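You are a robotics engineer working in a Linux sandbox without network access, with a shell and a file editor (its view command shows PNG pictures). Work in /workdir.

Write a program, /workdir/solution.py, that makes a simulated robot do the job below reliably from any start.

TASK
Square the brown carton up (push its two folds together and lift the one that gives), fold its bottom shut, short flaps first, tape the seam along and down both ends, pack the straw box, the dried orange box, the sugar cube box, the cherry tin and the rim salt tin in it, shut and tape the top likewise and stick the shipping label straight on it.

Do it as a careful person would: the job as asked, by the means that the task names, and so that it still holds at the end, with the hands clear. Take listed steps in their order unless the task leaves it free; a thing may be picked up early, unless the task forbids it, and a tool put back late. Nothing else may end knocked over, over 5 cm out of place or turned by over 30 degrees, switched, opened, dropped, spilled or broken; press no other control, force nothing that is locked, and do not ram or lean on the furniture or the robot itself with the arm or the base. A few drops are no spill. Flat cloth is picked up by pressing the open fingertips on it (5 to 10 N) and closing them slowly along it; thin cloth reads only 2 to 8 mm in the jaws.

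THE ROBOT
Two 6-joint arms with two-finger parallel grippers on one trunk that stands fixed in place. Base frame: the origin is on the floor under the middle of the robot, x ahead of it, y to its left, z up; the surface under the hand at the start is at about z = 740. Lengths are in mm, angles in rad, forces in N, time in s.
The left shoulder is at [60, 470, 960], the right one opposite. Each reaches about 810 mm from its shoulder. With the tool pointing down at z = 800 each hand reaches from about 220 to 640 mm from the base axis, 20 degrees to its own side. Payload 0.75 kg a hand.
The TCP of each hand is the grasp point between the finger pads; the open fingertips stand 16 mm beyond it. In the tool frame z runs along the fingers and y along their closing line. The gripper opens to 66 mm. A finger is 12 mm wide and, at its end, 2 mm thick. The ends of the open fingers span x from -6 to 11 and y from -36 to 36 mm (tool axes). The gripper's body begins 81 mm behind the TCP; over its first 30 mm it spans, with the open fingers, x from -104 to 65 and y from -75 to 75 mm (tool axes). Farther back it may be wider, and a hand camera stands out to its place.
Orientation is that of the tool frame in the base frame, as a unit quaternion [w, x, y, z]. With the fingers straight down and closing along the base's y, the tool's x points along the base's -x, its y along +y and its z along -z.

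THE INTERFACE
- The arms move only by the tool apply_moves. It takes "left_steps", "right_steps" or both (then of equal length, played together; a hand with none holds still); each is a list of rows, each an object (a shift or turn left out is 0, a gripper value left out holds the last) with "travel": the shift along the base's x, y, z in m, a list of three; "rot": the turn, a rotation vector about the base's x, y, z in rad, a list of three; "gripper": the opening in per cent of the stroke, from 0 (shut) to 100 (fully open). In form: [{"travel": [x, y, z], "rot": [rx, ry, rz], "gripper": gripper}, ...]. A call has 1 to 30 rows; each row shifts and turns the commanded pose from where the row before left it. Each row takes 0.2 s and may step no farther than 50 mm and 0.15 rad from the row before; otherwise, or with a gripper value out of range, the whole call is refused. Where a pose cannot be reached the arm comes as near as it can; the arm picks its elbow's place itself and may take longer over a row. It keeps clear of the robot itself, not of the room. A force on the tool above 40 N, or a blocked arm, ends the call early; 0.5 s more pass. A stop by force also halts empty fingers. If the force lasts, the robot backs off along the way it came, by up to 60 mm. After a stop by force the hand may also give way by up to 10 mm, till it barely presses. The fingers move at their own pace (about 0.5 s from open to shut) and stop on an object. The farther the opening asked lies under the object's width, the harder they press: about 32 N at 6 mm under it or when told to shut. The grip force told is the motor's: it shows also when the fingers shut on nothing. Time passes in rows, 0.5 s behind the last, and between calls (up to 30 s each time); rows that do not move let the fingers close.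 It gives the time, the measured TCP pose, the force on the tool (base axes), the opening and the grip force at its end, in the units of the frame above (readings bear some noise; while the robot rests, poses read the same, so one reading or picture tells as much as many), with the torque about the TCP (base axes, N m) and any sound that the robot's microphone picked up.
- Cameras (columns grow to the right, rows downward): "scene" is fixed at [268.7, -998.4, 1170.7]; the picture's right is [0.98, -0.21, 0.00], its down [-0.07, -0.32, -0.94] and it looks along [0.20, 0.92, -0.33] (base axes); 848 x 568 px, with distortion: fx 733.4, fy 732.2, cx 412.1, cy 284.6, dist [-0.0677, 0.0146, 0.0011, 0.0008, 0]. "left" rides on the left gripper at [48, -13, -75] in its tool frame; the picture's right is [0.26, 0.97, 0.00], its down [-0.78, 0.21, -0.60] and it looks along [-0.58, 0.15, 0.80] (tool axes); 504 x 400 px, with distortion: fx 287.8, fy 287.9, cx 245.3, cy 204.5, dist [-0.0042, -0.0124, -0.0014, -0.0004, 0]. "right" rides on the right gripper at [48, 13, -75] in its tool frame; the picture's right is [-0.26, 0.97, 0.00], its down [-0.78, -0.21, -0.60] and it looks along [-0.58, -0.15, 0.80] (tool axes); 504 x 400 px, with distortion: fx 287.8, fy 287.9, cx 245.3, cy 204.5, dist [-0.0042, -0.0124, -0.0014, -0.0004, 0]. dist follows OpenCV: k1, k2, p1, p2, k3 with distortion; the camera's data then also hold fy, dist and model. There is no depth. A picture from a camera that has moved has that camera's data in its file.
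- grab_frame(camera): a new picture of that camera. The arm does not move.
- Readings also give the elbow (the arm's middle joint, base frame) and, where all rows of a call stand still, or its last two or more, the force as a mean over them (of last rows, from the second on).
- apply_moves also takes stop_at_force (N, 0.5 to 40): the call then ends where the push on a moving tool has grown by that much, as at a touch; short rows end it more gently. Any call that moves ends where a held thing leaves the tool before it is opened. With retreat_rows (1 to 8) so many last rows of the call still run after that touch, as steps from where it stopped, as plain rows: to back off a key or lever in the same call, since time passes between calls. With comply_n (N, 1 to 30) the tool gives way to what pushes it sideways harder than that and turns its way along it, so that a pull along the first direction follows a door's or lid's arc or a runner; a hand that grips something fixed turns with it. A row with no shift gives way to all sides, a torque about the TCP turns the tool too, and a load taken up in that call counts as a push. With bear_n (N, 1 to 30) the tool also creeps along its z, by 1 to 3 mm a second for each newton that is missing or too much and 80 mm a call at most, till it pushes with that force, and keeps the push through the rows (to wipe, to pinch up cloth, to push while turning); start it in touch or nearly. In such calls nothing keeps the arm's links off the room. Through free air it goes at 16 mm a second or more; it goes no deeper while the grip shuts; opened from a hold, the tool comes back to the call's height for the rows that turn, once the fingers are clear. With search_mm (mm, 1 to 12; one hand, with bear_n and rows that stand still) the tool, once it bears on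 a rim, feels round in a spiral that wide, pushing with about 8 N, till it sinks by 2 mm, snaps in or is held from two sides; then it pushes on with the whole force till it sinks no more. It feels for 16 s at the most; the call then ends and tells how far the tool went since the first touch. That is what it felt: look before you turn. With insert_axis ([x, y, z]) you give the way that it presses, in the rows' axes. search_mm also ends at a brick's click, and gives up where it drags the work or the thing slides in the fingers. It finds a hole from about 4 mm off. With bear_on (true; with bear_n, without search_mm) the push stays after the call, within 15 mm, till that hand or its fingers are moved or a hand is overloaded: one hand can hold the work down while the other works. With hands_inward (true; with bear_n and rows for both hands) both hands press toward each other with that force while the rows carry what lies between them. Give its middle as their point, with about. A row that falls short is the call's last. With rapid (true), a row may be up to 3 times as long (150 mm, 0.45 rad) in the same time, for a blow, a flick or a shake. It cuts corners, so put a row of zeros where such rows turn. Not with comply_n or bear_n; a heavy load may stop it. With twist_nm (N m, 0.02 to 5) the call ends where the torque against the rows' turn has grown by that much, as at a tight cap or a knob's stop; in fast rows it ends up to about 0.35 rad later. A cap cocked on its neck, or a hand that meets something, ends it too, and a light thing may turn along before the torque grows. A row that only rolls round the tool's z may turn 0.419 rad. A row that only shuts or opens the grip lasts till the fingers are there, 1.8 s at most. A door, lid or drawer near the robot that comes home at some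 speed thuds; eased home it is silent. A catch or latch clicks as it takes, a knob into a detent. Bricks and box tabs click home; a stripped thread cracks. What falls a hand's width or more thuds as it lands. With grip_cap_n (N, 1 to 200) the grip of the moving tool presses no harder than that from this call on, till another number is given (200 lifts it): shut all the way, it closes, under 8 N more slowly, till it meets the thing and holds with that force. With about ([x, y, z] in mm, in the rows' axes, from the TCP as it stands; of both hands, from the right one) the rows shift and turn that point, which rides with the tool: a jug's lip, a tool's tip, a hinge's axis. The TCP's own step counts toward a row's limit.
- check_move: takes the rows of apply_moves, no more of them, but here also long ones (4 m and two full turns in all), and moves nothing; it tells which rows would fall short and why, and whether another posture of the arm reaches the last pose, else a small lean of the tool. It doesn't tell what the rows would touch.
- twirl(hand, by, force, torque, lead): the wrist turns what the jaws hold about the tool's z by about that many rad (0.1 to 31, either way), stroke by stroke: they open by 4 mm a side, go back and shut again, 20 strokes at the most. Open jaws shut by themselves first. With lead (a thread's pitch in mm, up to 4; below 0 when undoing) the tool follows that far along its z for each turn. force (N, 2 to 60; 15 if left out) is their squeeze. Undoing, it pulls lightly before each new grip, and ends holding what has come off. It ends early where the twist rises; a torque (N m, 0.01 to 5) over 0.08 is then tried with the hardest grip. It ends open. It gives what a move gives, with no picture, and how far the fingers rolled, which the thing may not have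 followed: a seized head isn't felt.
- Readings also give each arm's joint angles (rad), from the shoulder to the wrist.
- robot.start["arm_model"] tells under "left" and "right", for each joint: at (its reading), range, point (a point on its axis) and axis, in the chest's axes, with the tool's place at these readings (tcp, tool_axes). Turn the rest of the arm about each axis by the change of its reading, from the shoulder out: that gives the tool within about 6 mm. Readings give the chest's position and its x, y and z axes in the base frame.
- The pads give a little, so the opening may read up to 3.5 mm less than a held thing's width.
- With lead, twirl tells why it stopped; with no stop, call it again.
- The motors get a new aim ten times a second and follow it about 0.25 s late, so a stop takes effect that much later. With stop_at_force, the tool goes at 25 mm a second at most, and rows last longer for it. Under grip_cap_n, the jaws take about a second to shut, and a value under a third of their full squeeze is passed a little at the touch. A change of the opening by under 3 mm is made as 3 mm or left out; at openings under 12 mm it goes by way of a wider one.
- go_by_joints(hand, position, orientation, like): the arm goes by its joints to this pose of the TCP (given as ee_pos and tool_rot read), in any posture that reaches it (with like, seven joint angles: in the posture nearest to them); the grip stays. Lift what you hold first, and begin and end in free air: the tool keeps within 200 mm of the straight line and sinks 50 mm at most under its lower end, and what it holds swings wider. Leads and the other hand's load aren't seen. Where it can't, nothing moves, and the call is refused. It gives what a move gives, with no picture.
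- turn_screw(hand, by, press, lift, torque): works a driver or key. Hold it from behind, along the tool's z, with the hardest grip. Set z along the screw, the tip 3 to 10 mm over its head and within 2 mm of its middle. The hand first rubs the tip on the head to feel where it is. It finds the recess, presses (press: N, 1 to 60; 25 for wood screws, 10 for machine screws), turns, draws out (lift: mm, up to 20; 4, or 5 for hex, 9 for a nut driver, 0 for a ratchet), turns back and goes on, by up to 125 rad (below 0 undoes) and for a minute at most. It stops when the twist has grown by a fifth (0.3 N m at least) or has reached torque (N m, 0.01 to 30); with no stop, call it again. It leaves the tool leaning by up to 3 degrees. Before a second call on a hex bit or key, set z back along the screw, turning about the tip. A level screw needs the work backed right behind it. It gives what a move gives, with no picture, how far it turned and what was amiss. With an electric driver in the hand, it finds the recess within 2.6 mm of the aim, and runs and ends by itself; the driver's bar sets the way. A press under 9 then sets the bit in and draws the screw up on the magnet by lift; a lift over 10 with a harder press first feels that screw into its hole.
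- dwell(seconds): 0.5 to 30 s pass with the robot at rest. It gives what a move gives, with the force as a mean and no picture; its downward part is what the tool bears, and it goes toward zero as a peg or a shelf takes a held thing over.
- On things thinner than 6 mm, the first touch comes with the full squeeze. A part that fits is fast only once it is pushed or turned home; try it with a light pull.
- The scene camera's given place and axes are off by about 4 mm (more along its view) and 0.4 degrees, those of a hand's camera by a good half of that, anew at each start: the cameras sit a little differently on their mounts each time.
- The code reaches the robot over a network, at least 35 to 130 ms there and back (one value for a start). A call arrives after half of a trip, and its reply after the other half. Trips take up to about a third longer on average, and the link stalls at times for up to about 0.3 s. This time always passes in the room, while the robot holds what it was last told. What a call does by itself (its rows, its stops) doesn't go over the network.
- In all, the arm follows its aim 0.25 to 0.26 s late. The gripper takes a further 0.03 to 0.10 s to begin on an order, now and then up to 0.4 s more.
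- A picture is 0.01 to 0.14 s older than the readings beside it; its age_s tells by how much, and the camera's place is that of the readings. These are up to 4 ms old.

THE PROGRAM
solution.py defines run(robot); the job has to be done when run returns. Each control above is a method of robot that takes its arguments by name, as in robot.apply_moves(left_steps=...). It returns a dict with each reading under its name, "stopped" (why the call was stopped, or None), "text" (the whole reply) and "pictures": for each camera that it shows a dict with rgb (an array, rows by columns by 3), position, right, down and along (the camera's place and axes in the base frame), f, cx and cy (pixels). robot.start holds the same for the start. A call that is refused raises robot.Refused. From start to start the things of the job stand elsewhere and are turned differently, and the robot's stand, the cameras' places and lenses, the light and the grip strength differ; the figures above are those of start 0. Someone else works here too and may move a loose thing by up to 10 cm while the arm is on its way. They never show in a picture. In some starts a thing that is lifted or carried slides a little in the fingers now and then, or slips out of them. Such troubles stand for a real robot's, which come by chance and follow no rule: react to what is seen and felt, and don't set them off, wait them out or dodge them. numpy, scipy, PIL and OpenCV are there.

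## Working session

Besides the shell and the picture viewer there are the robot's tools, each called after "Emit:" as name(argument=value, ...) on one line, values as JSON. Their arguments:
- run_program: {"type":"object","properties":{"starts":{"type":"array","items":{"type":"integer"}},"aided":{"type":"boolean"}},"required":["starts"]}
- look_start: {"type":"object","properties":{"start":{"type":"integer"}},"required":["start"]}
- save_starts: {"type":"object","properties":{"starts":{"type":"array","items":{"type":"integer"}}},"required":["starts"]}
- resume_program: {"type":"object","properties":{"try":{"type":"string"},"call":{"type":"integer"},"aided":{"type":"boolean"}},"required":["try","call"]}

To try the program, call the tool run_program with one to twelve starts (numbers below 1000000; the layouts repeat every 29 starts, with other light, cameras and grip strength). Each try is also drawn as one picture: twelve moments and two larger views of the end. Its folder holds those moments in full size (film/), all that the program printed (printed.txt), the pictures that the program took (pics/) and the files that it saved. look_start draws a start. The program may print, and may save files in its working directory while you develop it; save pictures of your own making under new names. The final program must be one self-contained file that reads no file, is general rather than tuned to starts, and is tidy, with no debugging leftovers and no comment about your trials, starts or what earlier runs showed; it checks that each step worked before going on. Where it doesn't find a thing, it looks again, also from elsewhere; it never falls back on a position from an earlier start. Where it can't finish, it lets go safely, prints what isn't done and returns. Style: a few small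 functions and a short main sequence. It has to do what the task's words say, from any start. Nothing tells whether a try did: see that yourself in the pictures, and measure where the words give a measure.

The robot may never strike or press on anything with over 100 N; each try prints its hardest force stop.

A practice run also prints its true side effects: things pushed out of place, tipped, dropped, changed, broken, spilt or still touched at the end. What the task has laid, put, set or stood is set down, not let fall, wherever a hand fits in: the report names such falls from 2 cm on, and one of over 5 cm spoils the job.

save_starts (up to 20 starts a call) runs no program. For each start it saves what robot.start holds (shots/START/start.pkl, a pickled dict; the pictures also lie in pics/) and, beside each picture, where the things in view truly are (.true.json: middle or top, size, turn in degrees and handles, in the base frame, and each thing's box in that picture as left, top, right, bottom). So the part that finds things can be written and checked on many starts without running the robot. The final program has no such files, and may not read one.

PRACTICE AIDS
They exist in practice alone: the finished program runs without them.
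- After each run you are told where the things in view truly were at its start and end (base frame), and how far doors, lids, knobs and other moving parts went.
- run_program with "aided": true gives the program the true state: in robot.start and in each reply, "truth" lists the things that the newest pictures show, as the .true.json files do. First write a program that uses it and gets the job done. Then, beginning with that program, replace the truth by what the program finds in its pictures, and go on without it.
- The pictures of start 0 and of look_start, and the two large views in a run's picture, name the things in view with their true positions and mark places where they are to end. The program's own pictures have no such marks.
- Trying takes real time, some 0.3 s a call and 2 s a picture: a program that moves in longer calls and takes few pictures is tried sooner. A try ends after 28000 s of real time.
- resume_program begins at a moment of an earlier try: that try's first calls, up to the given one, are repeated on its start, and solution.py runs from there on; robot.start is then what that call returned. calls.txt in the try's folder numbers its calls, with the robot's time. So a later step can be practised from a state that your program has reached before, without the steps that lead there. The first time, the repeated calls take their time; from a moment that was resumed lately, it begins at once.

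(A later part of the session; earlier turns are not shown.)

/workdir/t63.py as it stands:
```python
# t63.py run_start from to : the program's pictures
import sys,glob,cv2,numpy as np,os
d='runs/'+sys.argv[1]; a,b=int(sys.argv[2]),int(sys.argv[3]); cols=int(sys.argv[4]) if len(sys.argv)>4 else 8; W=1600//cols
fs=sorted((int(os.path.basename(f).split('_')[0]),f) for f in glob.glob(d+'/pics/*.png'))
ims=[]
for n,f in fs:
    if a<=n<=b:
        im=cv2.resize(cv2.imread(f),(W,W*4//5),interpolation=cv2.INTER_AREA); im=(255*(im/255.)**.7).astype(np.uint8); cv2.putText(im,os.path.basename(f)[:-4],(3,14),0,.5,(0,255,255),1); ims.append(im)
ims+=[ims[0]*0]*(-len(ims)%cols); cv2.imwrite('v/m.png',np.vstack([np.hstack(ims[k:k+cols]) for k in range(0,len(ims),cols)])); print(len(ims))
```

```bash
cd /workdir && wc -l core.py see.py steps.py job.py && cat core.py
```

```text
   700 core.py
   343 see.py
   627 steps.py
   481 job.py
  2151 total
import cv2
import numpy as np
from scipy.ndimage import map_coordinates
from scipy.optimize import least_squares
from scipy.spatial.transform import Rotation

X, Y, Z = np.eye(3)
TABLE = 740.0


class Failed(Exception):
    """A step that could not be done."""


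def persist(tries, step, recover):
    """Do a step; each time that it fails, recover and begin it again."""
    for attempt in range(tries - 1):
        try:
            return step(attempt)
        except Failed as trouble:
            print(f"Trying again, as {trouble}.")
            recover()
    return step(tries - 1)


# ---------------------------------------------------------------- geometry

def vec(*values):
    return np.array(values, float)


def unit(v):
    return np.asarray(v, float) / np.linalg.norm(v)


def rot(vector):
    return cv2.Rodrigues(np.asarray(vector, float))[0]


def turn(axis, degrees):
    return rot(unit(axis) * np.radians(degrees))


def rotvec(matrix):
    return Rotation.from_matrix(matrix).as_rotvec()


def cos(degrees):
    return np.cos(np.radians(degrees))


def sin(degrees):
    return np.sin(np.radians(degrees))


def level(degrees):
    return vec(cos(degrees), sin(degrees), 0)


def bearing(v):
    return np.degrees(np.arctan2(v[1], v[0]))


def pose(position=(0, 0, 0), axes=np.eye(3)):
    m = np.eye(4)
    m[:3, :3], m[:3, 3] = axes, position
    return m


def inverse(m):
    return pose(-m[:3, :3].T @ m[:3, 3], m[:3, :3].T)


def apply(m, points):
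    return np.asarray(points, float) @ m[:3, :3].T + m[:3, 3]


def shifted(m, by):
    return pose(m[:3, 3] + by, m[:3, :3])


def axes_from(z, x=None, y=None):
    """Axes with the given z and with x (or y) as near as may be to the one given."""
    z = unit(z)
    y = unit(np.cross(z, x)) if x is not None else unit(y - z * (z @ y))
    return np.column_stack([np.cross(y, z), y, z])


def between(a, b, t):
    return pose(a[:3, 3] + (b[:3, 3] - a[:3, 3]) * t, rot(rotvec(b[:3, :3] @ a[:3, :3].T) * t) @ a[:3, :3])


def gap(a, b):
    """Distance (mm) and angle (rad) between two poses."""
    return np.linalg.norm(a[:3, 3] - b[:3, 3]), np.linalg.norm(rotvec(b[:3, :3] @ a[:3, :3].T))


def within(a, b, distance, angle):
    return np.all(np.less(gap(a, b), (distance, angle)))


# ---------------------------------------------------------------- the arms

UPPER_ARM, FOREARM, HAND, CRANK = 305.94, 300.0, 199.7, 0.1974
LOW = vec(-3.054, -1.815, 0.035, -3.054, -1.833, -3.054)
HIGH = vec(3.054, 1.27, 3.107, 3.054, 2.199, 3.054)      # the shoulder needs less margin, as it is aimed above its sag
SOFTNESS = vec(0.33, 0.33, 0.25, 0.7, 0.4, 3.0)     # of the joints, in degrees per N m
STROKE = 66.0


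class Arm:
    """Kinematics of one arm, the errors of its readings and what it was last told."""

    def __init__(self, name, side):
        self.name, self.side = name, side
        self.shoulder = vec(60, 470 * side, 960)
        self.camera = pose((48, -13 * side, -75), axes_from((-0.577, 0.154 * side, 0.802), x=(0.257 * side, 0.966, 0)))
        self.offset = np.zeros(6)       # true joint angles less the read ones
        self.mount = np.zeros(6)        # the camera's true place on the hand less the given one
        self.tip = np.zeros(3)          # the fingers' true place on the hand less the given one
        self.bias = np.zeros(6)         # learned part of how far the joints trail everywhere
        self.trim = np.zeros(6)         # and in the present posture
        self.slack = np.zeros(6)        # which way each joint last moved, -1 to 1
        self.load = np.zeros(6)         # the force that the tool is to exert, and the moment about its TCP
        self.adrift = False             # whether its command is known only roughly
        self.read = self.q = self.aim = None

    def chain(self, q):
        """Tool pose, and a point on and the direction of each joint's axis."""
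        base = rot(-self.side * q[0] * Z)
        elbow = self.shoulder + base @ rot(Y * (q[1] + CRANK)) @ Z * UPPER_ARM
        fore = base @ rot(Y * (q[1] + q[2]))
        wrist = elbow + fore[:, 2] * FOREARM
        rolled = fore @ rot(-self.side * q[3] * Z)
        tool = rolled @ rot(Y * q[4]) @ rot(-self.side * q[5] * Z)
        points = np.array([self.shoulder, self.shoulder, elbow, wrist, wrist, wrist])
        axes = np.array([-self.side * Z, base[:, 1], base[:, 1],
                         -self.side * fore[:, 2], rolled[:, 1], -self.side * tool[:, 2]])
        return pose(wrist + tool[:, 2] * HAND, tool), points, axes

    def nominal(self, q):
        return self.chain(q)[0]

    def forward(self, q):
        return self.nominal(q) @ pose(self.tip)

    def solutions(self, tool, margin=0.08):
        """The elbow-up joint angles that give this tool pose, within the joints' ranges."""
        w = apply(tool, -self.tip - Z * HAND) - self.shoulder
        d = np.linalg.norm(w)
        if not 120 < d < UPPER_ARM + FOREARM - 3:
            return []
        heading, slope = np.arctan2(w[1], w[0]), np.arctan2(np.hypot(w[0], w[1]), w[2])
        upper = slope - np.arccos((UPPER_ARM ** 2 + d * d - FOREARM ** 2) / (2 * UPPER_ARM * d)) - CRANK
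        fore = slope + np.arccos((FOREARM ** 2 + d * d - UPPER_ARM ** 2) / (2 * FOREARM * d))
        m = (rot(heading * Z) @ rot(fore * Y)).T @ tool[:3, :3]
        found = []
        for s in (1, -1):
            q = vec(-self.side * heading, upper, fore - upper, -self.side * np.arctan2(s * m[1, 2], s * m[0, 2]),
                    s * np.arccos(np.clip(m[2, 2], -1, 1)), -self.side * np.arctan2(s * m[2, 1], -s * m[2, 0]))
            if (q - self.offset > LOW + margin).all() and (q - self.offset < HIGH - margin).all():
                found.append(q)
        return found

    def solve(self, tool, near=None):
        """The joint angles nearest to the given ones, or else those with the wrist bent the usual way."""
        found = self.solutions(tool)
        if not found:
            raise Failed(f"the {self.name} arm cannot reach {np.round(tool[:3, 3])}")
        return found[0] if near is None else min(found, key=lambda q: np.abs(q - near).sum())

    def weight_torques(self, q):
        """Torque (N m) of the arm's own weight about the shoulder and the elbow."""
        tool, (shoulder, _, elbow, wrist, _, _), axes = self.chain(q)
        ahead = np.cross(axes[1], Z) * 9.81e-3
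        hand, fore = wrist + tool[:3, 2] * 75, (elbow + wrist) / 2
        return (ahead @ (0.56 * (elbow - shoulder) + 0.75 * (fore - shoulder) + hand - shoulder),
                ahead @ (0.75 * (fore - elbow) + hand - elbow))

    def true_joints(self, read):
        return read + self.offset + vec(0, np.radians(0.025) * (self.weight_torques(read)[0] - 6), 0, 0, 0, 0)

    def aim_for(self, q, slack):
        """The pose to command so that, after sag, friction and load, the joints truly stand at q."""
        shoulder, elbow = self.weight_torques(q)
        tool, points, axes = self.chain(q)
        wrist = axes @ np.cross(Z, tool[:3, 2])
        sag = vec(0, -0.18 * shoulder, -0.08 * elbow, -0.55 * wrist[3], -0.35 * wrist[4], 0)
        friction = vec(0.2, 0.44 + 0.08 * abs(shoulder), 0.45, 0.17, 0.21, 0.24)
        strain = SOFTNESS * (np.c_[np.cross(axes, tool[:3, 3] - points), axes] @ self.load) / 1000
        lead = np.radians(sag + friction * slack + strain) + self.bias + self.trim
        return self.nominal(2 * q - self.true_joints(q) + lead)

    @property
    def goal(self):
        """Where the tool is meant to be."""
        return self.forward(self.q)

    @property
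    def tool(self):
        """Where the tool truly is."""
        return self.forward(self.true_joints(self.read))


class Rig:
    """Both arms and the cameras, in true coordinates."""

    def __init__(self, robot):
        self.robot = robot
        self.left, self.right = self.arms = Arm("left", 1), Arm("right", -1)
        self.tones, self.heard = {}, ""
        self.take(robot.start)
        for arm in self.arms:
            self.resync(arm)

    def take(self, reply):
        if "left_ee_pos" in reply:
            self.reply = reply
            for arm in self.arms:
                arm.read = np.delete(reply[arm.name + "_joint angles"], 2).astype(float)
        return reply

    def call(self, control, **arguments):
        reply = getattr(self.robot, control)(**arguments)
        self.heard += "".join(line for line in reply["text"].splitlines() if line.startswith("heard"))
        return self.take(reply)

    def drive(self, arms, control, **arguments):
        """A call that moves these arms, and has to run to its end. A stop resets the commands of both."""
        try:
            reply = self.call(control, **arguments)
            trouble = reply["stopped"] or "out of reach" in reply["text"] and "out of reach"
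            arms = self.arms if reply["stopped"] else arms
        except self.robot.Refused as refusal:
            trouble = refusal
        if trouble:
            for arm in arms:
                self.resync(arm)
            raise Failed(f"a move was cut short ({trouble})")

    def jump(self, arm, q):
        """Go far by the robot's own planner, which also makes its command known."""
        arm.q, arm.slack, arm.trim = q, np.sign(q - arm.read), np.zeros(6)
        arm.aim, arm.adrift = arm.aim_for(q, arm.slack), False
        self.drive([arm], "go_by_joints", hand=arm.name, position=arm.aim[:3, 3].tolist(), like=np.insert(q, 2, 0).tolist(),
                   orientation=np.roll(Rotation.from_matrix(arm.aim[:3, :3]).as_quat(), 1).tolist())

    def resync(self, arm):
        arm.q, arm.slack, arm.trim, arm.load = arm.true_joints(arm.read), np.zeros(6), np.zeros(6), np.zeros(6)
        arm.aim, arm.adrift = arm.aim_for(arm.q, arm.slack), True

    def width(self, arm):
        return self.reply[arm.name + "_grip_width"]

    def force(self, arm):
        return np.array(self.reply[arm.name + "_force"], float)

    def look(self, arm):
        """A new picture from a hand's camera."""
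        view = View(self.call("grab_frame", camera=arm.name)["pictures"][arm.name], arm)
        self.tones.setdefault(arm.name, view.balance(self.tones.get(arm.name)))
        return view

    def play(self, tracks, grips=None, loads=None, **options):
        """Run through lists of joint angles, one row each, easing into the loads."""
        count = max(len(track) for track in tracks.values())
        for first in range(0, count, 30):
            steps = {}
            for arm, track in tracks.items():
                rows = steps[arm.name + "_steps"] = []
                for i in range(first, min(first + 30, count)):
                    q = track[min(i, len(track) - 1)]
                    arm.slack = np.clip(arm.slack + (q - arm.q) / 0.004, -1, 1)
                    arm.trim = arm.trim * np.exp(-np.abs(q - arm.q) / 0.1)
                    if loads and arm in loads:
                        arm.load = arm.load + (np.pad(loads[arm], (0, 6 - len(loads[arm]))) - arm.load) / (count - i)
                    aim = arm.aim_for(q, arm.slack)
                    distance, angle = gap(arm.aim, aim)
                    aim = between(arm.aim, aim, min(1, 49.5 / max(distance, 1), 0.149 / max(angle, 0.01)))
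                    rows.append({"travel": ((aim[:3, 3] - arm.aim[:3, 3]) / 1000).tolist(),
                                 "rot": rotvec(aim[:3, :3] @ arm.aim[:3, :3].T).tolist()})
                    if grips and arm in grips:
                        rows[-1]["gripper"] = float(np.clip(100 * grips[arm] / STROKE, 0, 100))
                    arm.q, arm.aim = q, aim
            self.drive(tracks, "apply_moves", **steps, **options)

    def move(self, ways, speed=120, grips=None, **options):
        """Move the tools in straight lines through their lists of poses, in step with each other."""
        tracks = {arm: [arm.q] for arm in ways}
        for poses in zip(*ways.values()):
            starts = [arm.forward(tracks[arm][-1]) for arm in ways]
            longest = max(max(d, 330 * a) for d, a in map(gap, starts, poses))
            count = max(1, int(np.ceil(longest / (0.2 * speed))))
            for arm, start, end in zip(ways, starts, poses):
                for i in range(count):
                    tracks[arm].append(arm.solve(between(start, end, (i + 1) / count), tracks[arm][-1]))
        self.play({arm: track[1:] for arm, track in tracks.items()}, grips, **options)

    def go(self, arm, *poses, grip=None, **options):
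        self.move({arm: poses}, grips=None if grip is None else {arm: grip}, **options)

    def swing(self, targets, grips=None, speed=190):
        """Move to the given joint angles through joint space."""
        tracks = {}
        for arm, q in targets.items():
            if arm.adrift or q[4] * arm.q[4] < 0.03:
                self.jump(arm, q)
            fine = [arm.forward(arm.q + (q - arm.q) * t) for t in np.linspace(0, 1, 13)]
            longest = 12 * max(max(d, 330 * a) for d, a in map(gap, fine, fine[1:]))
            count = int(max(longest, 200 * np.abs(q - arm.q).max()) / (0.2 * speed)) + 1
            tracks[arm] = [arm.q + (q - arm.q) * (i + 1) / count for i in range(count)]
        self.play(tracks, grips)
        for arm, q in targets.items():
            if not within(arm.tool, arm.goal, 20, 0.08):      # its command has been reset unnoticed
                self.jump(arm, q)

    def grip(self, arm, width, **options):
        try:
            self.play({arm: [arm.q]}, {arm: width}, **options)
        except Failed:
            if abs(self.width(arm) - width) > 5:
                raise

    def bear(self, loads, rows=4):
        """Where the tools stand, come to exert these forces."""
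        self.play({arm: [arm.q] * rows for arm in loads}, loads=loads)

    def settle(self, *arms, tolerance=1.2):
        """Take out what the joints still trail. An arm that hardly follows has met something, and is left so."""
        late = dict.fromkeys(arms, np.inf)
        for _ in range(3):
            behind = {arm: gap(arm.tool, arm.goal)[0] for arm in late}
            late = {arm: by for arm, by in behind.items() if tolerance < by < max(4.5, 0.75 * late[arm])}
            if not late:
                return
            for arm in late:
                error = arm.q - arm.true_joints(arm.read)
                off = np.abs(error) > 0.0015
                arm.bias = arm.bias + 0.1 * np.clip(error, -0.02, 0.02)
                arm.trim = arm.trim + off * np.where(error * arm.slack > 0, 0.8, 0.4) * error
                arm.slack = np.where(off, np.sign(error), arm.slack)
            self.play({arm: [arm.q] for arm in late})


# ---------------------------------------------------------------- pictures

CARD_WARMTH = 0.35      # log(red / blue) of the carton, above the table's


class View:
    """A picture, with the true place of the hand camera that took it."""

    def __init__(self, picture, arm):
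< truncated lines 359-401 >
... / (warm ** 2 + green ** 2)
        inside = ramp(share, 0.25, 0.65) * ramp(astray / np.maximum(share, 0.5), 0.5, 0.3) * ramp(self.bright, 18, 30)
        return inside, (1 - inside) * ramp(self.bright, 45, 60)

    def project(self, points, camera=None):
        camera = self.pose if camera is None else camera
        c = (np.asarray(points, float) - camera[:3, 3]) @ camera[:3, :3]
        depth = np.maximum(c[..., 2], 5)
        x, y = c[..., 0] / depth, c[..., 1] / depth
        k1, k2, p1, p2, k3 = self.dist
        r2 = np.minimum(x * x + y * y, 1.6)
        scale = 1 + r2 * (k1 + r2 * (k2 + r2 * k3))
        u = x * scale + 2 * p1 * x * y + p2 * (r2 + 2 * x * x)
        v = y * scale + p1 * (r2 + 2 * y * y) + 2 * p2 * x * y
        return np.stack([u, v], -1) * self.matrix[[0, 1], [0, 1]] + self.matrix[:2, 2]

    def sample(self, image, points, outside=0):
        uv = self.project(points)
        return map_coordinates(image, [uv[..., 1], uv[..., 0]], order=1, cval=outside)


# ---------------------------------------------------------------- fitting shapes to pictures

CUBE = np.array([[i, j, k] for i in (-0.5, 0.5) for j in (-0.5, 0.5) for k in (-0.5, 0.5)])


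def block(centre, size, axes=np.eye(3)):
    return np.asarray(centre, float) + (CUBE * size) @ axes.T


def drum(centre, diameter, height):
    ring = np.linspace(0, 360, 32, endpoint=False)
    return centre + np.array([(cos(a) * diameter / 2, sin(a) * diameter / 2, z * height) for a in ring for z in (-0.5, 0.5)])


def ramp(image, low, high):
    return np.clip((image - low) / (high - low), 0, 1)


def hulls(view, parts, camera=None):
    """The picture of convex parts: their corners' pixels, the order round each, and the mask of all."""
    pixels = view.project(parts, camera)
    rings = [cv2.convexHull(p.astype(np.float32), returnPoints=False)[:, 0] for p in pixels]
    mask = np.zeros(view.bright.shape, np.uint8)
    for p, ring in zip(pixels, rings):
        cv2.fillConvexPoly(mask, np.round(p[ring] * 8).astype(np.int32), 1, shift=3)
    return pixels, rings, cv2.morphologyEx(mask, cv2.MORPH_CLOSE, np.ones((5, 5), np.uint8))


def spots(parts, marks):
    """Points on edges, each given as part, corner, next corner and share of the way."""
    part, first, second = marks[:, :3].astype(int).T
    return parts[part, first] * (1 - marks[:, 3:]) + parts[part, second] * marks[:, 3:]


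def outline(view, parts, camera=None, spacing=6):
    """Marks along the parts' common outline, with their pixels and outward normals."""
    pixels, rings, mask = hulls(view, parts, camera)
    marks, normals = [(0, 0, 0, 0)], [(0, 0)]
    for part, (p, ring) in enumerate(zip(pixels, rings)):
        for i, j in zip(ring, np.roll(ring, -1)):
            edge = p[j] - p[i]
            length = np.linalg.norm(edge)
            if 0.5 * spacing < length < 2000:
                normal = vec(edge[1], -edge[0]) / length
                count = max(1, int(length / spacing))
                marks += [(part, i, j, (k + 0.5) / count) for k in range(count)]
                normals += [normal * np.sign(normal @ (p[i] - p.mean(0)))] * count
    marks, normals = np.array(marks, float)[1:], np.array(normals, float)[1:]
    at = view.project(spots(parts, marks), camera)
    beyond = at + 2 * normals
    keep = map_coordinates(mask, [beyond[:, 1], beyond[:, 0]], order=0, cval=1) == 0
    return marks[keep], at[keep], normals[keep]


def find_steps(inside, outside, at, normals, reach):
    """Along each normal, the pixel where 'inside' gives way to 'outside', and whether there is one."""
    along = np.arange(-reach - 3, reach + 3.1, 0.5)
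    line = at[:, None] + normals[:, None] * along[None, :, None]
    ins, outs = (map_coordinates(image, [line[..., 1], line[..., 0]], order=1) for image in (inside, outside))
    ins, outs = (np.lib.stride_tricks.sliding_window_view(a, 13, axis=1) for a in (ins, outs))
    score = ins[..., :5].mean(2) * outs[..., 8:].mean(2)
    best = np.argmax(score * (1 - 0.2 * np.abs(along[6:-6]) / reach), 1)
    rows = np.arange(len(at))
    share = ins[rows, best] / (ins[rows, best] + outs[rows, best] + 1e-3)
    return score[rows, best] > 0.5, at + normals * (along[best + 6] + (share.sum(1) - 6.5) / 2)[:, None]


def fit(pictures, build, start, sigma, reaches, spacing=6):
    """Adjust the numbers of a shape, build(numbers), until its outline lies on the pictures' edges.

    Each picture is a view, its images of inside and outside, and which of the parts they show.
    Returns the numbers and the share of the outline's visible marks that found their edge."""
    numbers = np.array(start, float)
    for reach in reaches:
        parts, matches, seen = build(numbers), [], 0
        for view, (inside, outside), which in pictures:
            marks, at, normals = outline(view, parts[which], spacing=spacing)
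            if len(marks):
                found, edge = find_steps(inside, outside, at, normals, reach)
                matches.append((view, which, marks[found], edge[found], normals[found]))
                seen += (map_coordinates(inside + outside, [at[:, 1], at[:, 0]], order=0) > 0.5).sum()

        def misses(x):
            shape = build(x)
            return np.concatenate([((view.project(spots(shape[which], marks)) - edge) * normals).sum(1)
                                   for view, which, marks, edge, normals in matches] + [(x - start) / sigma])

        numbers = least_squares(misses, numbers, loss="soft_l1", f_scale=max(0.5, reach / 8),
                                x_scale=sigma, max_nfev=14).x
    return numbers, (np.abs(misses(numbers)[:-len(numbers)]) < 1.5).sum() / max(seen, 25)


def agreement(view, inside, outside, parts):
    """The share of the parts' visible outline that lies on an edge of the picture; 1 if next to none is visible."""
    _, at, normals = outline(view, parts)
    found, edge = find_steps(inside, outside, at, normals, 3)
    seen = (map_coordinates(inside + outside, [at[:, 1], at[:, 0]], order=0) > 0.5).sum()
    return (found & (np.linalg.norm(edge - at, axis=1) < 2)).sum() / seen if seen > 30 else 1


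def overlap(views, colours, parts):
    """How many more pixels of their own colour than of another these parts cover."""
    return sum((hulls(view, parts)[2] * np.subtract(*colours(view))).sum() for view in views)


def layers(views, colours, which=slice(None)):
    return [(view, colours(view), which) for view in views]


def search(views, parts, colours, headings, allowed=None):
    """The score, and the x, y and heading, at which these parts cover the most of their colour with the least round them."""
    xs, ys, height = np.arange(80, 880, 4.0), np.arange(-740, 720, 4.0), parts[..., 2].mean()
    grid = np.stack([*np.meshgrid(xs, ys, indexing="ij"), np.full((len(xs), len(ys)), TABLE + height)], -1)
    inside, outside = np.sum([[view.sample(image, grid) for image in colours(view)] for view in views], 0)
    evidence = (inside / np.maximum(inside + outside, 1)).astype(np.float32)
    half, best = int(np.abs(parts[..., :2]).max() / 2.8) + 7, (-1, None)
    for heading in headings:
        mask = np.zeros((2 * half + 1,) * 2, np.uint8)
        for corners in parts @ turn(Z, heading).T:
            cv2.fillConvexPoly(mask, cv2.convexHull(np.round(corners[:, 1::-1] / 4 + half).astype(np.int32)), 1)
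        rim = cv2.dilate(mask, cv2.getStructuringElement(cv2.MORPH_ELLIPSE, (13, 13))) - mask
        score = cv2.filter2D(evidence, -1, mask / mask.sum() - rim / rim.sum(), borderType=cv2.BORDER_CONSTANT)
        if allowed:
            score[~allowed(grid[..., :2])] = -1
        i, j = np.unravel_index(score.argmax(), score.shape)
        if score[i, j] > best[0]:
            best = score[i, j], vec(xs[i], ys[j], heading)
    return best


# ---------------------------------------------------------------- the carton's shape

LENGTH, WIDTH, BOARD, FLAP = 240.0, 170.0, 3.6, 86.0
HINGE_HEIGHTS = 51.0, 47.0      # of the long and the short flaps, from the walls' middle
ON_FLAPS, ON_BOTTOM = HINGE_HEIGHTS[0] + FLAP, HINGE_HEIGHTS[0] + BOARD / 2      # that middle's height as it stands


def carton_parts(square, bottom=(0, 0, 0, 0), top=(0, 0, 0, 0)):
    """Walls and flaps round the carton's middle: x along it, y across it, z to its top.

    square is the angle at the folds; the flaps' angles go front, right, back, left, and 90 is shut."""
    across = vec(-cos(square), sin(square), 0) * WIDTH / 2
    corners = [X * LENGTH / 2 - across, -X * LENGTH / 2 - across, -X * LENGTH / 2 + across, X * LENGTH / 2 + across]
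    parts = []
    for i in range(4):
        first, second = corners[i], corners[(i + 1) % 4]
        span, along, height = np.linalg.norm(second - first), unit(second - first), HINGE_HEIGHTS[i % 2]
        inward = vec(along[1], -along[0], 0)
        middle = (first + second - inward * BOARD) / 2
        parts.append(block(middle, (span, BOARD, 2 * height), np.column_stack([along, inward, Z])))
        for end, angle in ((-Z, bottom[i]), (Z, top[i])):
            out, face = end * cos(angle) + inward * sin(angle), inward * cos(angle) - end * sin(angle)
            parts.append(block(middle + end * height + out * FLAP / 2, (span - 4, BOARD, FLAP),
                               np.column_stack([along, face, out])))
    return np.array(parts)


def on_table(x, y, heading, z=0):
    return pose((x, y, TABLE + z), turn(Z, heading))


LYING = np.column_stack([Y, Z, X])      # the carton on its front wall, its top away from the robot
FLAT = apply(pose(Z * (BOARD + WIDTH / 2 * sin(2)), LYING), carton_parts(2))
FINGERTIPS = np.array([[(x, side * (STROKE / 2 + y), z)
                        for z, xs, ys in ((16, (-1.2, 8.6), (0, 1.5)), (-6, (-7, 12.9), (1, 11.7)))
                        for x in xs for y in ys] for side in (1, -1)])


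# ---------------------------------------------------------------- finding the flat carton, and calibrating on it

def fit_fingers(arm, views):
    """Find the camera's place on the hand from where the open fingertips show."""
    for reach in (18, 8, 4, 3):
        matches = []
        for view in views:
            view.place()
            marks, at, normals = outline(view, FINGERTIPS, view.mounted, spacing=4)
            light = ramp(view.bright / np.percentile(view.bright[:150], 70), 0.35, 0.8)
            found, edge = find_steps(1 - light, light, at, normals, reach)
            found &= spots(FINGERTIPS, marks)[:, 2] > -4
            matches.append((view, spots(FINGERTIPS, marks[found]), edge[found], normals[found]))

        def misses(x):
            return np.concatenate([((view.project(points, shifted(view.mounted, x - arm.mount[:3])) - edge) * normals)
                                   .sum(1) for view, points, edge, normals in matches] + [x / 2.5])

        arm.mount[:3] = least_squares(misses, arm.mount[:3], loss="soft_l1", f_scale=0.5).x


def fit_arms(arms, views, place):
    """Find the errors of the arms' readings, and the flat carton's place, from pictures of it."""
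    spread = np.r_[np.radians([1, 0.7, 0.7, 2, 2, 2, 0.25, 0.25, 0.25]), 1.5, 1.5, 1.5]
    sigma, start = np.r_[100, 100, 20, spread, spread], np.r_[place, np.zeros(24)]
    numbers, images = start, [view.cardboard() for view in views]

    def adopt(x):
        for arm, errors in zip(arms, x[3:].reshape(2, -1)):
            arm.offset, arm.mount[3:], arm.tip = np.split(errors, (6, 9))
        for view in views:
            view.place()
        return apply(on_table(*x[:3]), FLAT)

    for reach in (36, 24, 12, 6, 3, 3):
        parts, matches = adopt(numbers), []
        for view, (inside, outside) in zip(views, images):
            marks, at, normals = outline(view, parts, spacing=9)
            found, edge = find_steps(inside, outside, at, normals, reach)
            matches.append((view, marks[found], edge[found], normals[found]))

        def misses(x):
            shape = adopt(x)
            return np.concatenate([((view.project(spots(shape, marks)) - edge) * normals).sum(1)
                                   for view, marks, edge, normals in matches] + [2 * (x - start) / sigma])

        numbers = least_squares(misses, numbers, loss="soft_l1", f_scale=max(0.5, reach / 8),
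                                x_scale=sigma, max_nfev=20).x
    parts = adopt(numbers)
    return numbers[:3], sorted(agreement(view, *image, parts) for view, image in zip(views, images))[2]


DOWN = turn(Y, 180)


def viewpoint(arm, eye, target, down):
    """The tool pose that puts the camera at eye, with target above the picture's middle."""
    axes = axes_from(np.subtract(target, eye), y=np.asarray(down, float)) @ turn(X, -10)
    return pose(eye, axes) @ inverse(arm.camera)


def parked(arm):
    return arm.solve(pose((290, 440 * arm.side, 1100), turn(Z, -20 * arm.side) @ DOWN))


def park(rig, *arms):
    rig.swing({arm: parked(arm) for arm in arms}, {arm: STROKE for arm in arms})


def varied_postures(arm, target, count):
    """Joint angles that show the target to the arm's camera and differ as much as may be."""
    chance, found = np.random.default_rng(0), []
    for _ in range(1500):
        eye = chance.uniform((220, -60, 1040), (480, 430, 1260)) * (1, arm.side, 1)
        tool = viewpoint(arm, eye, target, turn(Z, chance.uniform(-180, 180)) @ X)
        if tool[2, 3] > 980 and tool[0, 3] < 500 and tool[2, 2] < -0.3:
            found += [q for q in arm.solutions(tool, 0.35) if q[4] > 0.35 and abs(q[3]) < 1.5 and abs(q[5]) < 2]
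    found, chosen = np.array(found), [parked(arm)]
    for _ in range(count):
        apart = np.linalg.norm((found[:, None] - np.array(chosen)) * (3, 3, 2, 1, 1, 0.7), axis=2).min(1)
        chosen.append(found[apart.argmax()])
    return sorted(chosen[1:], key=lambda q: q[5])


def overview(rig, arm, across):
    tool = viewpoint(arm, (330, 170 * arm.side + across, 1230), (440, across, TABLE), X)
    rig.swing({arm: arm.solve(tool)})
    view = rig.look(arm)
    park(rig, arm)
    return view


def survey(rig):
    """Find the flat carton and calibrate both arms on it. Returns its pose, and the pictures."""
    views = []
    for across in (0, 150, -150):
        views += [overview(rig, arm, across) for arm in rig.arms]
        score, place = search(views, FLAT, View.cardboard, range(-45, 46, 3))
        if score > 0.5:
            break
    else:
        raise Failed("the flat carton was not found")
    for arm in rig.arms:
        for q in varied_postures(arm, vec(*place[:2], TABLE), 8):
            rig.swing({arm: q})
            views.append(rig.look(arm))
        park(rig, arm)
        fit_fingers(arm, [view for view in views if view.arm is arm])
    views.append(overview(rig, rig.left, across))
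    place, agreed = fit_arms(rig.arms, views, place)
    for arm in rig.arms:
        arm.q = arm.true_joints(arm.q)
    print('survey agreement', round(agreed, 2))
    if agreed < 0.55:
        raise Failed("the pictures of the flat carton do not agree")
    return on_table(*place), views
```

```bash
cd /workdir && cat job.py
```

```text
from steps import *


# ---------------------------------------------------------------- sharing out the table

class Bench:
    """The things on the table, and the places where the carton has its short flaps folded, is taped and is packed."""

    def __init__(self, rig):
        park(rig, *rig.arms)
        self.flat, views = persist(3, lambda attempt: survey(rig), lambda: park(rig, *rig.arms))
        self.items, self.gun, self.label = all_items(), tape_gun(), shipping_label(self.flat)
        views += [look_at(rig, arm, *at) for arm, at in ((rig.left, (450, 380)), (rig.right, (500, -430)))]
        for thing in (*self.items, self.gun, self.label):
            if not thing.find(views[-2:]):
                thing.find(views)
            seek(rig, thing); rig.item(thing, 'seen')
        self.gun_home = self.gun.pose
        self.plan(rig)

    def plan(self, rig):
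        corners = [apply(self.flat, block(0 * Z, (274, 410, 0)))] + [apply(item.pose, item.parts[0]) for item in self.items]
        self.sure = cv2.convexHull(np.vstack(corners)[:, :2].astype(np.float32))
        self.packed, self.carton = [], None
        x = np.clip(410, self.flat[0, 3] - 60, self.flat[0, 3] + 40)
        self.short = max(((x, y, 3) for y in (-30, -10, 10)), key=lambda place: min(
            20, self.off_gun(place), self.hand_room(at_ends, stood(standing(*place, ON_FLAPS)))))
        self.plan_taping(rig.right)

        def bother(place):
            landing = end_over_end(standing(*self.taping, ON_FLAPS), standing(*place, ON_BOTTOM))[-1]
            return (-min(15, self.hand_room(at_sides, landing), 100 * ease(rig.right, [at_sides(landing)[1]])),
                    sum(self.hinders(rig.left, item, item.pose, place) for item in self.items))

        self.packing = min(((x + more, 470 - np.sqrt(reach ** 2 - (x + more - 60) ** 2), heading)
                            for reach in (565, 540) for more in (0, -20, 20, 40) for heading in (85, 75, 100)), key=bother)

    def off_gun(self, place):
        return clearance(apply(standing(*place, 30), lattice((-124, -89, 0), (124, 89, 0), 15)), self.gun.solids())

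    def hand_room(self, hands, carton):
        """How far the right hand stays from the gun while it takes hold of the carton or lets it go."""
        return clearance(np.vstack([hand_at(hands(carton, gap)[1], STROKE) for gap in (0, 25)]), self.gun.solids())

    def plan_taping(self, arm):
        """The hand has to get to the gun beside the carton, with it to both ends of the seam, then to the empty carton."""
        hand = np.vstack([hand_at(tool, 46) for tool in tipping(arm, self.gun.pose)])

        def merit(place):
            carton = standing(*place, ON_FLAPS)
            stages = (-END, 3, 16), (0, -12, 32), (END + 12, -12, 55)
            strokes = [[taping(carton, gun_grip(pitch), *stage) for stage in stages] for pitch in (41, 51)]
            return min(0.25, self.off_gun(place) / 80, clearance(hand, [upright_solid(carton)]) / 150,
                       *(ease(arm, stroke) for stroke in strokes),
                       1 if self.packed else self.hand_room(at_sides, end_over_end(carton, carton)[0]) / 120)

        self.taping = max(product(self.short[0] - vec(0, 20, 35), range(-70, 21, 10), (60, 63, 66, 69)), key=merit); print('taping', self.taping, merit(self.taping))

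    def solids(self, item, carton, gone=()):
        """The table, and all else that a hand has to keep clear of while it takes this item."""
        others = [thing for thing in (*self.items, self.gun) if thing not in (item, *gone, *self.packed)]
        return [(pose((500, 0, TABLE - 56)), (900, 2000, 100)), PLATFORM, carton,
                *(solid for thing in others for solid in thing.solids())]

    def passage(self, packing):
        """The room that the carton takes on its way."""
        stops = [standing(*place, 0) for place in (self.short, self.taping, packing, self.short)]
        passage = [upright_solid(between(a, b, t)) for a, b in zip(stops, stops[1:]) for t in (0, 0.33, 0.67)]
        return passage + [(self.flat @ pose(Y * 230), (50, 50, 100))] * (self.carton is None)

    def hinders(self, arm, item, at, packing):
        """True if an item there is in the carton's way, or cannot be packed from there."""
        solids = self.solids(item, upright_solid(standing(*packing, 0)), self.items[:self.items.index(item)])
        return (clearance(item.rim(at), self.passage(packing)) < 8
                or best_grip(arm, item, at, packing_grips(item), solids)[0] < 0.08)


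def packing_grips(item):
    return [pose(axes=turn(Z, yaw)) @ item_grip(item, item.slot[2]) for yaw in yaws(item)]


def any_grips(item):
    """Grips from the plainest to the farthest reaching: askew or tilted, as far as the open fingers still clear the item."""
    def breadth(askew, tilt):
        return item.size[1] + 0.45 * abs(askew) + 0.5 * abs(tilt)

    end = item.size[0] / 2 - 18
    places = [(0, 0)] + [(along, askew) for askew in (0, 14, -14, 28, -28) for along in (end, -end) if not item.round]
    kinds = sorted(((*place, tilt) for place in places for tilt in (0, 18, -18)), key=lambda kind: breadth(*kind[1:]))
    return [pose(X * along, turn(Z, yaw + askew)) @ item_grip(item, pitch, tilt)
            for along, askew, tilt in kinds if breadth(askew, tilt) < STROKE + 2
            for pitch in (0, 20, -20, 35, -35, 50, -50) for yaw in yaws(item)]


def best_grip(arm, item, at, grips, solids, ample=0.18):
    """The first grip that leaves ample room, or else the roomiest, and that room: below 0 there is none."""
    best = -2, None
    for grip in grips:
        way = lifting(arm, at @ grip)
        room = ease(arm, way)
        if room > best[0]:
            best = max(best, (min(room, clearance(swept(arm, item, way), solids) / 40), grip), key=lambda option: option[0])
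        if best[0] > ample:
            break
    return best


def free_spot(arm, bench, item, grip, obstacle):
    """Where the table is sure to be, the item is no longer in the way, and the hand can set it down."""
    solids = bench.solids(item, (obstacle[0], np.add(obstacle[1], (20, 20, 0))))
    spots = sorted(((x, y) for x in range(240, 660, 20) for y in range(100, 600, 20)
                    if cv2.pointPolygonTest(bench.sure, (x, y), True) > item.size[1] / 4),
                   key=lambda spot: np.hypot(spot[0] - bench.flat[0, 3], spot[1] - 300))
    for margin in (25, 12):
        for at in (on_table(*spot, heading) for spot in spots for heading in range(0, 360, 30)):
            if (clearance(item.rim(at), solids[1:]) > margin and best_grip(arm, item, at, [grip], solids)[0] > 0.1
                    and not bench.hinders(arm, item, at, bench.packing)):
                return at
    raise Failed(f"there is no room for the {item.name}")


# ---------------------------------------------------------------- moving the items

def withdraw(rig, *arms):
    """Let go, lift the hands straight off and park them."""
    for arm in arms:
        rig.resync(arm)
        with suppress(Failed):
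            rig.grip(arm, min(STROKE, rig.width(arm) + 14), grip_cap_n=200)
            rig.go(arm, *(higher(arm, arm.goal, max(0, 1010 - arm.goal[2, 3]) * share) for share in (0.3, 1)))
    park(rig, *arms)


def approach(rig, arm, item, choose):
    """Bring the open fingers close to the item, which may be moved meanwhile. Returns the grip that choose() finds."""
    for attempt in range(6):
        grip, expected = choose(), item.pose
        way = lifting(arm, item.pose @ grip)
        above(rig, {arm: way[-1]}, 0, {arm: STROKE})
        rig.go(arm, easiest(arm, [[way[0] @ pose(X * by)] for by in (30, 15, 0)], 0.05)[0], speed=180)
        view = rig.look(arm)
        found = item.find([view], item.tumbled); rig.item(item, 'seen')
        if found and within(expected, item.pose, 12, 0.2):
            item.pose = pose(item.pose[:3, 3], expected[:3, :3])      # the heading shows better from above
        else:
            rig.go(arm, way[-1], speed=180)
            seek(rig, item, not found)
            if not within(expected, item.pose, 6, 0.1):
                continue
            above(rig, {arm: way[-1]}, 0, {arm: STROKE})
        way = lifting(arm, item.pose @ grip)
        rig.go(arm, way[0], way[1], grip=STROKE if grip[1, 1] ** 2 < 0.95 and not item.round else opening(item))
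        rig.settle(arm)
        if attempt > 2 or stayed(item, view, rig.look(arm)):
            return grip
        print(f"Trying again, as the {item.name} seems to have been moved."); rig.item(item, 'moved')
        rig.go(arm, way[0], way[-1], speed=180)
        seek(rig, item)
    raise Failed(f"the {item.name} is not seen clearly")


def pick_up(rig, arm, item, choose):
    """Take the item, and return the grip on it."""
    grip = approach(rig, arm, item, choose)
    way = lifting(arm, item.pose @ grip)
    rig.go(arm, way[2], speed=60)
    rig.settle(arm, tolerance=2.5)
    rig.grip(arm, 0, grip_cap_n=12); rig.item(item, 'gripped', arm, grip)
    if not holds(rig, arm, item):
        raise Failed(f"the fingers missed the {item.name}")
    rig.go(arm, shifted(way[2], Z * 10), speed=50)
    rig.go(arm, *way[3:], grip_cap_n=200); rig.item(item, 'lifted', arm, grip)
    if not holds(rig, arm, item):
        raise Failed(f"the {item.name} slipped from the fingers")
    return grip


def holds(rig, arm, item):
    return abs(rig.width(arm) - item.size[1] - 2) < 9


def set_down(rig, arm, way):
    """Follow the way to its end, or till the item meets the ground a little sooner, let go there and come back."""
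    above(rig, {arm: way[0]}, 0)
    rig.go(arm, way[1])
    rig.settle(arm, tolerance=2)
    rig.go(arm, *way[2:-1], speed=90)
    rig.settle(arm); rig.item(rig.mem['item'], 'over', arm)
    with suppress(Failed):
        rig.go(arm, way[-1], speed=50); rig.item(rig.mem['item'], 'down', arm)
    rig.grip(arm, rig.width(arm) + 14)
    rig.go(arm, *way[-2::-1]); rig.item(rig.mem['item'], 'left', arm)


def carry(rig, arm, item, choose, way_for):
    """Pick the item up and set it down by the way that suits its grip. If that fails, it goes back where it was."""
    grip = pick_up(rig, arm, item, choose); rig.mem['item'] = item
    try:
        set_down(rig, arm, way_for(grip))
    except Failed:
        if holds(rig, arm, item):
            rig.go(arm, higher(arm, arm.goal, max(0, 990 - arm.goal[2, 3])))
            set_down(rig, arm, lowering(arm, item.pose @ grip))
        raise


def lowering(arm, tool):
    way = lifting(arm, shifted(tool, Z))
    return [way[-1], *way[:3]]


def move_item(rig, bench, arm, item, obstacle, spot):
    def choose():
        room, grip = best_grip(arm, item, item.pose, any_grips(item), bench.solids(item, obstacle))
        if room < 0.02:
            raise Failed(f"the {item.name} is out of reach")
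        return grip

    def way_for(grip):
        targets.append(spot(grip))
        return lowering(arm, targets[0] @ grip)

    targets = []
    carry(rig, arm, item, choose, way_for)
    item.pose, item.floor = targets[0], targets[0][2, 3] - TABLE
    seek(rig, item)


def recover_item(rig, item):
    withdraw(rig, *rig.arms)
    seek(rig, item, True); rig.item(item, 'seen'); print(item.size)


def clear_away(rig, bench, item, obstacle):
    """Move an item that hinders. What the left hand cannot reach, the right one passes it by way of the flat carton."""
    left, right = rig.arms

    def on_carton(grip):
        return max((on_table(bench.flat[0, 3], 0, heading, 11) for heading in range(0, 360, 30)), key=lambda at: min(
            ease(right, lifting(right, at @ grip)), best_grip(left, item, at, any_grips(item), [])[0]))

    if bench.carton is None and item.pose[1, 3] < 60:
        if best_grip(left, item, item.pose, any_grips(item), bench.solids(item, obstacle))[0] < 0.08:
            move_item(rig, bench, right, item, obstacle, on_carton)
            park(rig, right)
    move_item(rig, bench, left, item, obstacle, lambda grip: free_spot(left, bench, item, grip, obstacle))


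def pack(rig, bench, item):
    arm, walls = rig.left, upright_solid(bench.carton)

    def choose():
        for _ in range(3):
            room, grip = best_grip(arm, item, item.pose, packing_grips(item), bench.solids(item, walls), 0.4)
            if room > 0.03:
                return grip
            clear_away(rig, bench, item, walls)
        raise Failed(f"the {item.name} cannot be taken from where it lies")

    carry(rig, arm, item, choose, lambda grip: stowing(arm, bench.carton, item))


# ---------------------------------------------------------------- the job

def retry(rig, step, tries=3):
    return persist(tries, step, lambda: withdraw(rig, *rig.arms))


def make_room(rig, bench):
    def clear(item):
        if bench.hinders(rig.left, item, item.pose, bench.packing):
            clear_away(rig, bench, item, (bench.flat, (274, 410, 20)))
            if clearance(item.rim(item.pose), bench.passage(bench.packing)) < 0:
                raise Failed(f"the {item.name} is still in the way")

    for item in bench.items:
        persist(5, lambda attempt: clear(item), lambda: recover_item(rig, item))
    park(rig, *rig.arms); rig.mark('cleared')


def erect(rig, bench):
    def find(*squares):
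        bench.carton, square, _ = locate(rig, bench.carton, squares=squares); rig.where(bench.carton, square)
        return square

    def square(attempt):
        angle = find(2, 40, 65, 92)
        for _ in range(3):
            if angle < 80:
                bench.carton = open_further(rig, bench.carton, angle if angle > 12 else 2, attempt, bench.gun)
                angle = find(42, 65, 2) if angle < 20 else find(92, 65, 40)
        if angle < 80:
            raise Failed("the carton did not stay square")

    def stand(attempt):
        if attempt:
            square(attempt)
        if clearance(hand_at(at_ends(bench.carton, 22)[1], STROKE), bench.label.solids()) < 25:
            nudge(rig, bench.carton, 70)
            bench.carton = bench.carton @ pose(X * 70)
            find(92)
        goal = standing(*bench.short, ON_FLAPS)
        stand_up(rig, bench.carton, goal)
        bench.carton = locate(rig, goal)[0]; rig.where(bench.carton)

    bench.carton = bench.flat @ pose(Y * (LENGTH + WIDTH) / 2) @ lying(2)
    retry(rig, square, 8); rig.mark('square')
    retry(rig, stand); rig.mark('stood')


def bring(rig, bench, place, upper):
    """Find the standing carton and slide it to this place. Returns the state of its upper flaps."""
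    goal = standing(*place, bench.carton[2, 3] - TABLE)
    for _ in range(4):
        bench.carton, _, upper = locate(rig, bench.carton, upper); rig.where(bench.carton, _, upper)
        if within(bench.carton, goal, 15, 0.1) or any(upper[::2]):
            return upper
        swivel(rig, bench.carton, goal)
        bench.carton = goal
    raise Failed("the carton could not be slid into place")


def return_gun(rig, gun, home):
    """Lay the gun down at its home. If it has slipped from the hand elsewhere, take it up again for that."""
    def astray():
        seek(rig, gun); rig.item(gun, 'seen')
        return not within(gun.pose, home, 28, 0.42)

    if not has_gun(rig):
        withdraw(rig, rig.right)
        if not astray():
            return
        take_gun(rig, gun)
    put_gun_back(rig, home)
    gun.pose = home
    if astray():
        raise Failed("the tape gun is not back in its place")


def tape(rig, bench, bare, aside):
    """Tape the seam that the left hand holds shut, aiming so far beside it. The gun goes back whatever comes of it."""
    def fetch(attempt):
        take_gun(rig, bench.gun)
        grip = gun_in_hand(rig); print('in hand', rig.dbg); rig.mem['grip'] = grip; rig.mark('gun')
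        if grip[2, 3] > 14:
            raise Failed("the tape gun has slid to the fingertips")
        return grip

    def put_back():
        persist(6, lambda attempt: return_gun(rig, bench.gun, bench.gun_home), lambda: rig.resync(rig.right))

    seek(rig, bench.gun); rig.item(bench.gun, 'seen')
    distance, angle = gap(bench.gun.pose, bench.gun_home)
    bench.gun_home = between(bench.gun.pose, bench.gun_home, 1 / max(1, distance / 25, angle / 0.3))
    try:
        tape_seam(rig, bench.carton @ pose(Y * aside), persist(3, fetch, put_back), bare)
    finally:
        put_back()


def check_shut(rig, bench, *lookers):
    bench.carton, _, flaps = locate(rig, bench.carton, SHUT, lookers); rig.where(bench.carton, _, flaps)
    if flaps != SHUT:
        raise Failed("a long flap did not stay shut")


def close_end(rig, bench):
    def short_flaps(attempt):
        bring(rig, bench, bench.short, OPEN)
        fold_short_flaps(rig, bench.carton); rig.mark('short')
        if not all(bring(rig, bench, bench.taping, SHORT_SHUT)[1::2]):
            raise Failed("a short flap did not stay folded")

    def seam(attempt):
        flaps = bring(rig, bench, bench.taping, FLAP_STATES[-2]) if attempt else SHORT_SHUT
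        bare = bare_stretches(rig, bench.carton) if flaps == SHUT else (True, True, True)
        if not any(bare):
            return
        if flaps == SHUT:
            above(rig, {rig.left: holding_seam(bench.carton, 50)}, 100, {rig.left: 0})
            hold_down(rig, holding_seam(bench.carton, 50), 12)
        else:
            fold_long_flaps(rig, bench.carton, flaps); rig.mark('long')
        check_shut(rig, bench, rig.right)
        tape(rig, bench, bare, (0, 5, -6, 2, 8)[attempt] * (flaps == SHUT))
        lift(rig, rig.left, 100)
        check_shut(rig, bench, *rig.arms)
        if any(bare_stretches(rig, bench.carton)):
            raise Failed("the tape does not cover the seam and both ends")

    bench.plan_taping(rig.right)
    retry(rig, short_flaps); rig.mark('swivelled')
    retry(rig, seam, 5); rig.mark('taped')


def turn_upright(rig, bench):
    def turn_over(attempt):
        if attempt:
            bench.carton = locate(rig, bench.carton, SHUT)[0]
        goal = standing(*bench.packing, ON_BOTTOM)
        roll_over(rig, at_sides, end_over_end(bench.carton, goal), Y); rig.mark('flipped')
        bench.carton = locate(rig, goal)[0]

    retry(rig, turn_over)
    retry(rig, lambda attempt: bring(rig, bench, bench.packing, OPEN))
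    park(rig, rig.right); rig.mark('upright')


def fill(rig, bench):
    def stow(item, attempt):
        if attempt:
            bring(rig, bench, bench.packing, OPEN)
            park(rig, rig.right)
            if shows_inside(rig, bench.carton, item):
                return
            seek(rig, item, True); rig.item(item, 'seen'); print(item.size)
        pack(rig, bench, item)
        if not shows_inside(rig, bench.carton, item):
            raise Failed(f"the {item.name} is not in the carton")

    for item in bench.items:
        retry(rig, lambda attempt: stow(item, attempt), 5)
        bench.packed.append(item)
    rig.mark('filled')


def label_merit(rig, bench, askew, pitch, along):
    """How much reach and room the hands have if the label is taken so, and laid so far along the carton."""
    left, right = rig.arms
    spot, closed = label_spot(bench.carton, along), (bench.carton, (LENGTH + 2 * BOARD, WIDTH + 2 * BOARD, 2 * ON_BOTTOM))
    taking, leaving = peeling(right, bench.label.pose, askew, pitch), laying(right, spot, label_grip(askew, STEEP))
    hand = np.vstack([hand_at(tool, 28) for tool in taking])
    return min(0.22, ease(right, taking), ease(right, leaving), ease(left, [dabbing(spot, -44)]),
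               clearance(apply(leaving[-4], HAND_BODY), [closed]) / 50,
               clearance(hand, bench.gun.solids()) / 90, (clearance(hand, [PLATFORM]) + 6) / 50)


def stick_label(rig, bench):
    def take(attempt):
        seek(rig, bench.label); rig.item(bench.label, 'seen')
        choices = [(*slant, along) for slant in slants for along in (25, 10, 45)]
        askew, pitch, along = max(choices, key=lambda choice: label_merit(rig, bench, *choice)); print('askew', askew, pitch, along)
        slants.remove((askew, pitch))
        peel_label(rig, peeling(arm, bench.label.pose, askew, pitch))
        grip = label_grip(askew, STEEP)
        hover = laying(arm, label_spot(bench.carton, along), grip)[0]
        above(rig, {arm: hover}, 100)
        rig.go(arm, hover); rig.lab('hover')
        return along, inverse(label_at(rig, arm.tool @ inverse(grip), PINCH, DROOP)) @ arm.tool

    arm, slants = rig.right, list(product((-15, -30, -8, -22, 0, -45), (20, 30)))
    park(rig, rig.left)
    along, grip = retry(rig, take)
    lay_label(rig, label_spot(bench.carton, along), grip)
    spot = label_spot(locate(rig, bench.carton, SHUT)[0], along)
    askew = gap(label_at(rig, spot, 0 * Z, 0), spot)[1]; print('label off by', np.degrees(askew)); rig.lab('end'); rig.angles()
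    if askew > 0.14:
        raise Failed("the shipping label lies askew")


JOB = [("clearing the carton's way", make_room),
       ("squaring the carton up", erect),
       ("shutting and taping the bottom", close_end),
       ("turning the carton upright", turn_upright),
       ("packing the five things", fill),
       ("shutting and taping the top", close_end),
       ("sticking the label on", stick_label)]


def run(robot):
    rig, to_do = Rig(robot), list(JOB)
    try:
        bench = Bench(rig); rig.mem['bench'] = bench; rig.mark('bench')
        while to_do:
            to_do[0][1](rig, bench)
            to_do.pop(0)
        print("The carton is packed, taped and labelled.")
    except Failed as trouble:
        print(f"Stopped, as {trouble}. Not done: {'; '.join(name for name, _ in to_do)}."); rig.snap()
    with suppress(Failed):
        withdraw(rig, *rig.arms)
```

```bash
cd /workdir && python3 t63.py 116_start229 456 480 5
```

```text
5
```

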